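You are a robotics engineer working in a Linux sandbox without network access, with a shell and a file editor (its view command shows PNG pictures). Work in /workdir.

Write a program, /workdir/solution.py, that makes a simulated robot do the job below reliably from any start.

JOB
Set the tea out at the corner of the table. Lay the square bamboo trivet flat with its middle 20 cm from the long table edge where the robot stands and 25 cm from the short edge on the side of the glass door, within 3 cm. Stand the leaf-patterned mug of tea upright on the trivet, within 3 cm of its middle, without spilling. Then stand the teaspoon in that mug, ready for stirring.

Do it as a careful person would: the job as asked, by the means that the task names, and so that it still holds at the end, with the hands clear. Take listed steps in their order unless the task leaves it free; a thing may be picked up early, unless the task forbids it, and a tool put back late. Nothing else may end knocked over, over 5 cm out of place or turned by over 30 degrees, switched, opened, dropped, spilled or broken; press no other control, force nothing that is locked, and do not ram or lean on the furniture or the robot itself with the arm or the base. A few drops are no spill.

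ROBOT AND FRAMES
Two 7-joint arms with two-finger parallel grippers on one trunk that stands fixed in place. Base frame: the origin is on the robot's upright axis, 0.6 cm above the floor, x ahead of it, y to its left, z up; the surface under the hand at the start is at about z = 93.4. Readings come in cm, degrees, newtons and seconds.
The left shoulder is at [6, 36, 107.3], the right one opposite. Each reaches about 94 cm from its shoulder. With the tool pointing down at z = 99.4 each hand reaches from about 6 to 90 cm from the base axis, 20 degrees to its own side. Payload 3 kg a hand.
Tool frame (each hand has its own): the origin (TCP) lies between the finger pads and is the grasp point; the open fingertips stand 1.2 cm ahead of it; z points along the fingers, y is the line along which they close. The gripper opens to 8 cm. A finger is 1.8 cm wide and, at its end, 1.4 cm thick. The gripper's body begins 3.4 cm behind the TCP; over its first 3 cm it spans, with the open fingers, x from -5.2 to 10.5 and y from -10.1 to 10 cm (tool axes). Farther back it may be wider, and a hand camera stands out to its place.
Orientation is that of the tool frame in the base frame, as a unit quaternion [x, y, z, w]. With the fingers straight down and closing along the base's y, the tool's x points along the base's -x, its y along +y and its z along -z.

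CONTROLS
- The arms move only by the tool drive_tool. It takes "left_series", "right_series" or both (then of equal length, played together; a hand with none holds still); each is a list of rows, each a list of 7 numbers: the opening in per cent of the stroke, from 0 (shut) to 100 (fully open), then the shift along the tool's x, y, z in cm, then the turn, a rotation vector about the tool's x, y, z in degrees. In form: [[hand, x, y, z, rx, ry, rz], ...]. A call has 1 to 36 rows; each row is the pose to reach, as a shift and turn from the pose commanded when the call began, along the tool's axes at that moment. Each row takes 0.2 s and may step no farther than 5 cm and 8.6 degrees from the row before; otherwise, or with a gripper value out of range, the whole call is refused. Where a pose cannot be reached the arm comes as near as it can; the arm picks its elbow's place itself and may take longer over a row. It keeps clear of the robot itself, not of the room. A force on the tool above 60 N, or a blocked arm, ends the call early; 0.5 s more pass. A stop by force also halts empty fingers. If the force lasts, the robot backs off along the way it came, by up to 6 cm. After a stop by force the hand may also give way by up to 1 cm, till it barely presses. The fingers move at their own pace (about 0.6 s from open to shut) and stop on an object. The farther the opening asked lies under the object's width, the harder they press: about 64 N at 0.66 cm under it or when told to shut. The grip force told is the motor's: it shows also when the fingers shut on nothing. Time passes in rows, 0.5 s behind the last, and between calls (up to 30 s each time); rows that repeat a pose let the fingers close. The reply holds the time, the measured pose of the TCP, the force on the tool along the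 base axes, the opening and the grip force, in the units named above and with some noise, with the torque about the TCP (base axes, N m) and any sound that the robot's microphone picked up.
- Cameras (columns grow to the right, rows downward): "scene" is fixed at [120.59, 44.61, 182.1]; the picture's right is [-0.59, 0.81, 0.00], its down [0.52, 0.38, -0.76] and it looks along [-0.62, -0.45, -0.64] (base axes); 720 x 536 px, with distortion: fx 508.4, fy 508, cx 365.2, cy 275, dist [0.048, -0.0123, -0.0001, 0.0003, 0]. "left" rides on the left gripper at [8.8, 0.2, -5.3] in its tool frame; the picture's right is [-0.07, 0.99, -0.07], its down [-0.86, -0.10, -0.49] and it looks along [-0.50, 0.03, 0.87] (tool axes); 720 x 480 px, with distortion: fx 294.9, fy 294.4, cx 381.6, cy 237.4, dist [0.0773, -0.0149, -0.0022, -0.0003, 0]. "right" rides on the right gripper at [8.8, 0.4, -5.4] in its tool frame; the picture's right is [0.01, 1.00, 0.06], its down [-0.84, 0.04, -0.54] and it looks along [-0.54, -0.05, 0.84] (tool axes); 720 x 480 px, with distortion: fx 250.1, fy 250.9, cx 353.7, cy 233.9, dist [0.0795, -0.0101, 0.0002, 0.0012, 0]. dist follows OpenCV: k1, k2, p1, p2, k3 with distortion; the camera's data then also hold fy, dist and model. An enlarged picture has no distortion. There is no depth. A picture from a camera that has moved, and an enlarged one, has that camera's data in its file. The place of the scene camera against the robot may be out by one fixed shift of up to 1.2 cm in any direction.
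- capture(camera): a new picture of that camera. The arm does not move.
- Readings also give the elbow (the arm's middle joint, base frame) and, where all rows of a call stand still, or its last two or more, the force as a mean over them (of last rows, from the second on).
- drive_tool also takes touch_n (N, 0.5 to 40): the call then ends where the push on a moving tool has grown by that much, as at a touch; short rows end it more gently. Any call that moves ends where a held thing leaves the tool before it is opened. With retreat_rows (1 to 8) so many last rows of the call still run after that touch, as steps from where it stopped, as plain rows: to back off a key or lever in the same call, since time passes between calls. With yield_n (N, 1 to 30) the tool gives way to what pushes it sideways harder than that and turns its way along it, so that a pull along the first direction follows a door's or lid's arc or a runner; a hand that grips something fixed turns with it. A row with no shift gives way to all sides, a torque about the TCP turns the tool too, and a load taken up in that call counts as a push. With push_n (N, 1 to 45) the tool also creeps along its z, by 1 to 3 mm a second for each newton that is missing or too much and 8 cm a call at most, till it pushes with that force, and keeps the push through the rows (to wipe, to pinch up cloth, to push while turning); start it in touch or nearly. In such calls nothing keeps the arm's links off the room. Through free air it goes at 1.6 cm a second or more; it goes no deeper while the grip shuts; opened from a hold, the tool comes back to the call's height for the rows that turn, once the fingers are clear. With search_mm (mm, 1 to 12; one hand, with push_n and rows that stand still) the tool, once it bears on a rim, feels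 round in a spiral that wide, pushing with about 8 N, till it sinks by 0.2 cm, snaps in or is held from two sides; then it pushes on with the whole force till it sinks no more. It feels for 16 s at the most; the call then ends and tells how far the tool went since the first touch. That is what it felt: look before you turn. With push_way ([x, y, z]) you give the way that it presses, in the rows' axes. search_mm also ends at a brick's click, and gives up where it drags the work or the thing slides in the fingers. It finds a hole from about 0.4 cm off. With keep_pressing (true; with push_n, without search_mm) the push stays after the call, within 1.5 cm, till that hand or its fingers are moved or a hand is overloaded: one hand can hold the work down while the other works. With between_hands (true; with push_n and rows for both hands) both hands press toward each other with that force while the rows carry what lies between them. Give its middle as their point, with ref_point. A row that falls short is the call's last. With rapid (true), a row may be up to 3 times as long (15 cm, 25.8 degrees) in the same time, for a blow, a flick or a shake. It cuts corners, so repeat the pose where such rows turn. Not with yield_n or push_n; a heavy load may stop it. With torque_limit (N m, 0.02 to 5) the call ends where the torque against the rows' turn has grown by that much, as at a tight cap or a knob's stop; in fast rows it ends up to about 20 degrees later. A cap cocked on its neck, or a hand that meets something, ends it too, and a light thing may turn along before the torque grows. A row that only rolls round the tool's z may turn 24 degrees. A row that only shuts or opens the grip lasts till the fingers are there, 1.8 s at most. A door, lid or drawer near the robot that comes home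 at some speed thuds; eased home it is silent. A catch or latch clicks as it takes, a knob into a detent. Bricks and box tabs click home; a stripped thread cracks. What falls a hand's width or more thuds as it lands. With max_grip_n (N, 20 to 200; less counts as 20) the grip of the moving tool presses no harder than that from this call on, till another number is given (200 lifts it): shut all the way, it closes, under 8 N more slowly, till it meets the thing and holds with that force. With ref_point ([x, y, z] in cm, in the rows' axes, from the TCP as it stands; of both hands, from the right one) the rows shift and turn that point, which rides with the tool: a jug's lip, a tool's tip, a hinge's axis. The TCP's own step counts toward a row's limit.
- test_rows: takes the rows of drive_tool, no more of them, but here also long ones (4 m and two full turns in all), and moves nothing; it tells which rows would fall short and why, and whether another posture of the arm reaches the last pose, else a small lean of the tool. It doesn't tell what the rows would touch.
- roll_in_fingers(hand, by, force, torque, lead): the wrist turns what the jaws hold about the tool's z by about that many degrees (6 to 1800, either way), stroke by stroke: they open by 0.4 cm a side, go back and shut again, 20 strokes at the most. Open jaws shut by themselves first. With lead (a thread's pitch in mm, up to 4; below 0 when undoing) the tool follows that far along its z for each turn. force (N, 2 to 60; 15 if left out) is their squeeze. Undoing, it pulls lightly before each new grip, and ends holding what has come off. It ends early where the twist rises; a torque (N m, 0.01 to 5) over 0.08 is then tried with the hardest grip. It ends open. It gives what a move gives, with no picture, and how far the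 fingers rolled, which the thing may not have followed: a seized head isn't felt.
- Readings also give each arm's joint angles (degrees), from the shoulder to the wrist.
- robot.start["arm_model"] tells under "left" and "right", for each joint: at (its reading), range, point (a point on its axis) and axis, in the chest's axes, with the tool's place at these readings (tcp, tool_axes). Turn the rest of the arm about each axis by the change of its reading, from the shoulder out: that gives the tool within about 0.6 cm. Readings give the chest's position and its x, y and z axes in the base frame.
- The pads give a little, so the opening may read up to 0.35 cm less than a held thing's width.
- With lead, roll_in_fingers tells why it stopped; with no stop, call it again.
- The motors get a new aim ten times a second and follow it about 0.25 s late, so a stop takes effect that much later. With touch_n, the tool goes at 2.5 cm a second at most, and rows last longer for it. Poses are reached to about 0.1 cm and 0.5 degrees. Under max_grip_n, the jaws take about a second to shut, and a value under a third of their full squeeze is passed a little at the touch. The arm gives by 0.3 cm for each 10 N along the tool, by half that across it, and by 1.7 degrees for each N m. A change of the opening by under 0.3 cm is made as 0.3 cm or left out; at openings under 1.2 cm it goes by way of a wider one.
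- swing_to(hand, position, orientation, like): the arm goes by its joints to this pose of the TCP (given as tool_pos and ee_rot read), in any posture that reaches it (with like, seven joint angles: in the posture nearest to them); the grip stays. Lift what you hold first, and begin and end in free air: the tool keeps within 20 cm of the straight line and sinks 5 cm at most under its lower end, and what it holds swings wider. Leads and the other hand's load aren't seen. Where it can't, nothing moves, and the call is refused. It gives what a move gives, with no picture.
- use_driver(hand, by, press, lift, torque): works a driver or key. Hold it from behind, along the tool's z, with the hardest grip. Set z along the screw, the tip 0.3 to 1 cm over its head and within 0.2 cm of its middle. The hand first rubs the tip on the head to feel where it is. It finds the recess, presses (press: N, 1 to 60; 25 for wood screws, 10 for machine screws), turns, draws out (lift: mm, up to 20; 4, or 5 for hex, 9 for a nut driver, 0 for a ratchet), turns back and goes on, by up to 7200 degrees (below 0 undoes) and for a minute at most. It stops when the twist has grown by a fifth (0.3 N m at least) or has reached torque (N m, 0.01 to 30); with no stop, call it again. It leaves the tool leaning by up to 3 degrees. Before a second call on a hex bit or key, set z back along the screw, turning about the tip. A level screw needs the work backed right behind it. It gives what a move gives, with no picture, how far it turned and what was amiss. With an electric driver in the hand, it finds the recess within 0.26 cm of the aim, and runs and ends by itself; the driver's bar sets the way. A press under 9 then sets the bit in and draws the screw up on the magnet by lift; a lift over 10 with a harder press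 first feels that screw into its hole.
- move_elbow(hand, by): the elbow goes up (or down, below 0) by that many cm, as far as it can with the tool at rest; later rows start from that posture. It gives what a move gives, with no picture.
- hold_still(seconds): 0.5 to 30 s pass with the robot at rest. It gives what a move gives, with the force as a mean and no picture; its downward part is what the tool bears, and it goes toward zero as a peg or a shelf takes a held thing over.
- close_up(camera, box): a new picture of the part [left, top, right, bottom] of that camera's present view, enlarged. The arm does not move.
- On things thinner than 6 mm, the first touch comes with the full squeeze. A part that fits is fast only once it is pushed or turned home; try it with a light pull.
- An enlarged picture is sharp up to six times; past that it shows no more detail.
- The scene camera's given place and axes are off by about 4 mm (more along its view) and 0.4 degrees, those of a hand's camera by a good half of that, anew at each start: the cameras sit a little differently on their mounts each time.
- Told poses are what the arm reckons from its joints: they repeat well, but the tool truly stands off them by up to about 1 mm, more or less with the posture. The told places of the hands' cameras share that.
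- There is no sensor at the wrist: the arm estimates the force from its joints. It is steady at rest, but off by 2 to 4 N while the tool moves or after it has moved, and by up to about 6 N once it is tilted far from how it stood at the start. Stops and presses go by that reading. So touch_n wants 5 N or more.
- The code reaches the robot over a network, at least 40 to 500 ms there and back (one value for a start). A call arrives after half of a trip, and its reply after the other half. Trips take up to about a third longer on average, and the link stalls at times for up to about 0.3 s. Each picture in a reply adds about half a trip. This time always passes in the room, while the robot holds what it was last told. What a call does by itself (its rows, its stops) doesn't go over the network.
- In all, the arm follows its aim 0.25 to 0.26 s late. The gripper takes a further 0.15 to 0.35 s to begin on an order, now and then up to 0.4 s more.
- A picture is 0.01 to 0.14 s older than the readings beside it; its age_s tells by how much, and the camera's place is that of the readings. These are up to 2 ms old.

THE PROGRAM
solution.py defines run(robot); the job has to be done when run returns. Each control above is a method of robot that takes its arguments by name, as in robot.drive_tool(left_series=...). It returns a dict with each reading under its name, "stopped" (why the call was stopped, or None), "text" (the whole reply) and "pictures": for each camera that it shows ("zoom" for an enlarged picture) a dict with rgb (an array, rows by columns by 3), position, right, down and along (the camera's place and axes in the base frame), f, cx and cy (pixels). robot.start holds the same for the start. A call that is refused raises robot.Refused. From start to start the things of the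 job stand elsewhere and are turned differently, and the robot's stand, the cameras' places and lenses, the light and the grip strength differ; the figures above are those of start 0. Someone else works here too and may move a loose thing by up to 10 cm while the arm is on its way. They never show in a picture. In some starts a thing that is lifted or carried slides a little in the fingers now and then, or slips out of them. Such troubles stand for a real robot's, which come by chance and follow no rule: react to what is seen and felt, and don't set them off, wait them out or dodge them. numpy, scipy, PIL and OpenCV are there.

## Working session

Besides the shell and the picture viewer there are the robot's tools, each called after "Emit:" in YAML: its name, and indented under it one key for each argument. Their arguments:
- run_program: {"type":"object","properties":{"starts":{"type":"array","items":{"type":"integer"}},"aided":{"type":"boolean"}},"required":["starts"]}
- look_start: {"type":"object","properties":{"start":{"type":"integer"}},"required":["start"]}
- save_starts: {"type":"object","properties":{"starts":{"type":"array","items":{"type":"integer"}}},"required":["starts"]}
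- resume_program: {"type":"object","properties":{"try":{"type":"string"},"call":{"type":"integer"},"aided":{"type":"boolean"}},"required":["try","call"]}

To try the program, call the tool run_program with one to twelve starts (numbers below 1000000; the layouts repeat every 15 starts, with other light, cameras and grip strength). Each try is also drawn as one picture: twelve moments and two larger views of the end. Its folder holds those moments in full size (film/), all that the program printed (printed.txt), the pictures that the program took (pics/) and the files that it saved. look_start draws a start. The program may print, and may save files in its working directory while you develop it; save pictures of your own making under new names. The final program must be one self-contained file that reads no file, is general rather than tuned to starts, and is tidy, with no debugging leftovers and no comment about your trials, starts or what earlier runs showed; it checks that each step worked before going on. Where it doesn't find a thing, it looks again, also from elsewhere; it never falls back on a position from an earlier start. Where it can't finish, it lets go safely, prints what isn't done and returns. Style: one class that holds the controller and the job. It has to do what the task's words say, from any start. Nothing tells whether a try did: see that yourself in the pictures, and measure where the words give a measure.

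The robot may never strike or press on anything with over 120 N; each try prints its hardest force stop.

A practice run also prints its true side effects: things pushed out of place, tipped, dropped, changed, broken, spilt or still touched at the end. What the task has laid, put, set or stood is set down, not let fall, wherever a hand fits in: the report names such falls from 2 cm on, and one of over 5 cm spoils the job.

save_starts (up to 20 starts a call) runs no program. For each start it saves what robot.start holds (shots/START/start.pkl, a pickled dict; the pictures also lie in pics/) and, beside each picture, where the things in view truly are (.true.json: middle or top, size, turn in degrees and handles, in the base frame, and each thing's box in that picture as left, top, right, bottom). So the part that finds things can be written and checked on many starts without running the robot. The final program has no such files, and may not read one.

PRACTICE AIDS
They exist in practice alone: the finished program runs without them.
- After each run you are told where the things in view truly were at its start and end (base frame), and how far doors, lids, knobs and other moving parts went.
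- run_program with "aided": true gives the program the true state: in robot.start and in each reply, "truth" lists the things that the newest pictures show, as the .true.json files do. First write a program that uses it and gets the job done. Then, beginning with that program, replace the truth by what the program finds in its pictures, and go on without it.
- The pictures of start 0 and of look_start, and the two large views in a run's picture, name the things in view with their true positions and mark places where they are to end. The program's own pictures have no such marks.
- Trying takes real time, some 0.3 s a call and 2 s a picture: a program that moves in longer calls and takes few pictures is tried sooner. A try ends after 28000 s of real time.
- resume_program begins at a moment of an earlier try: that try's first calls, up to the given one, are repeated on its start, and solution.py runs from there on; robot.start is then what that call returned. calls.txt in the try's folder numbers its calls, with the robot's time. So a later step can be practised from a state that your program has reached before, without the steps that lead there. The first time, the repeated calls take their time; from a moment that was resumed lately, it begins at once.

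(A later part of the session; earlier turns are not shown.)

View /workdir/pics/a.png

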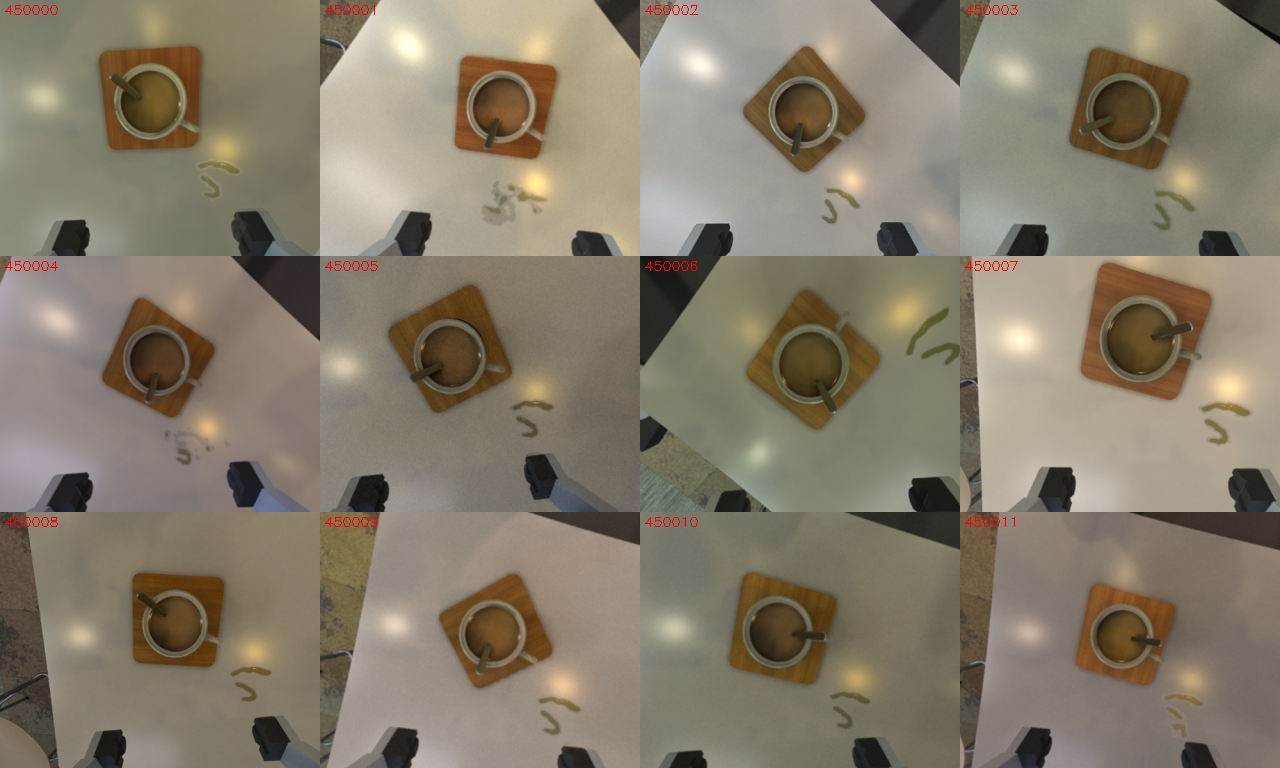

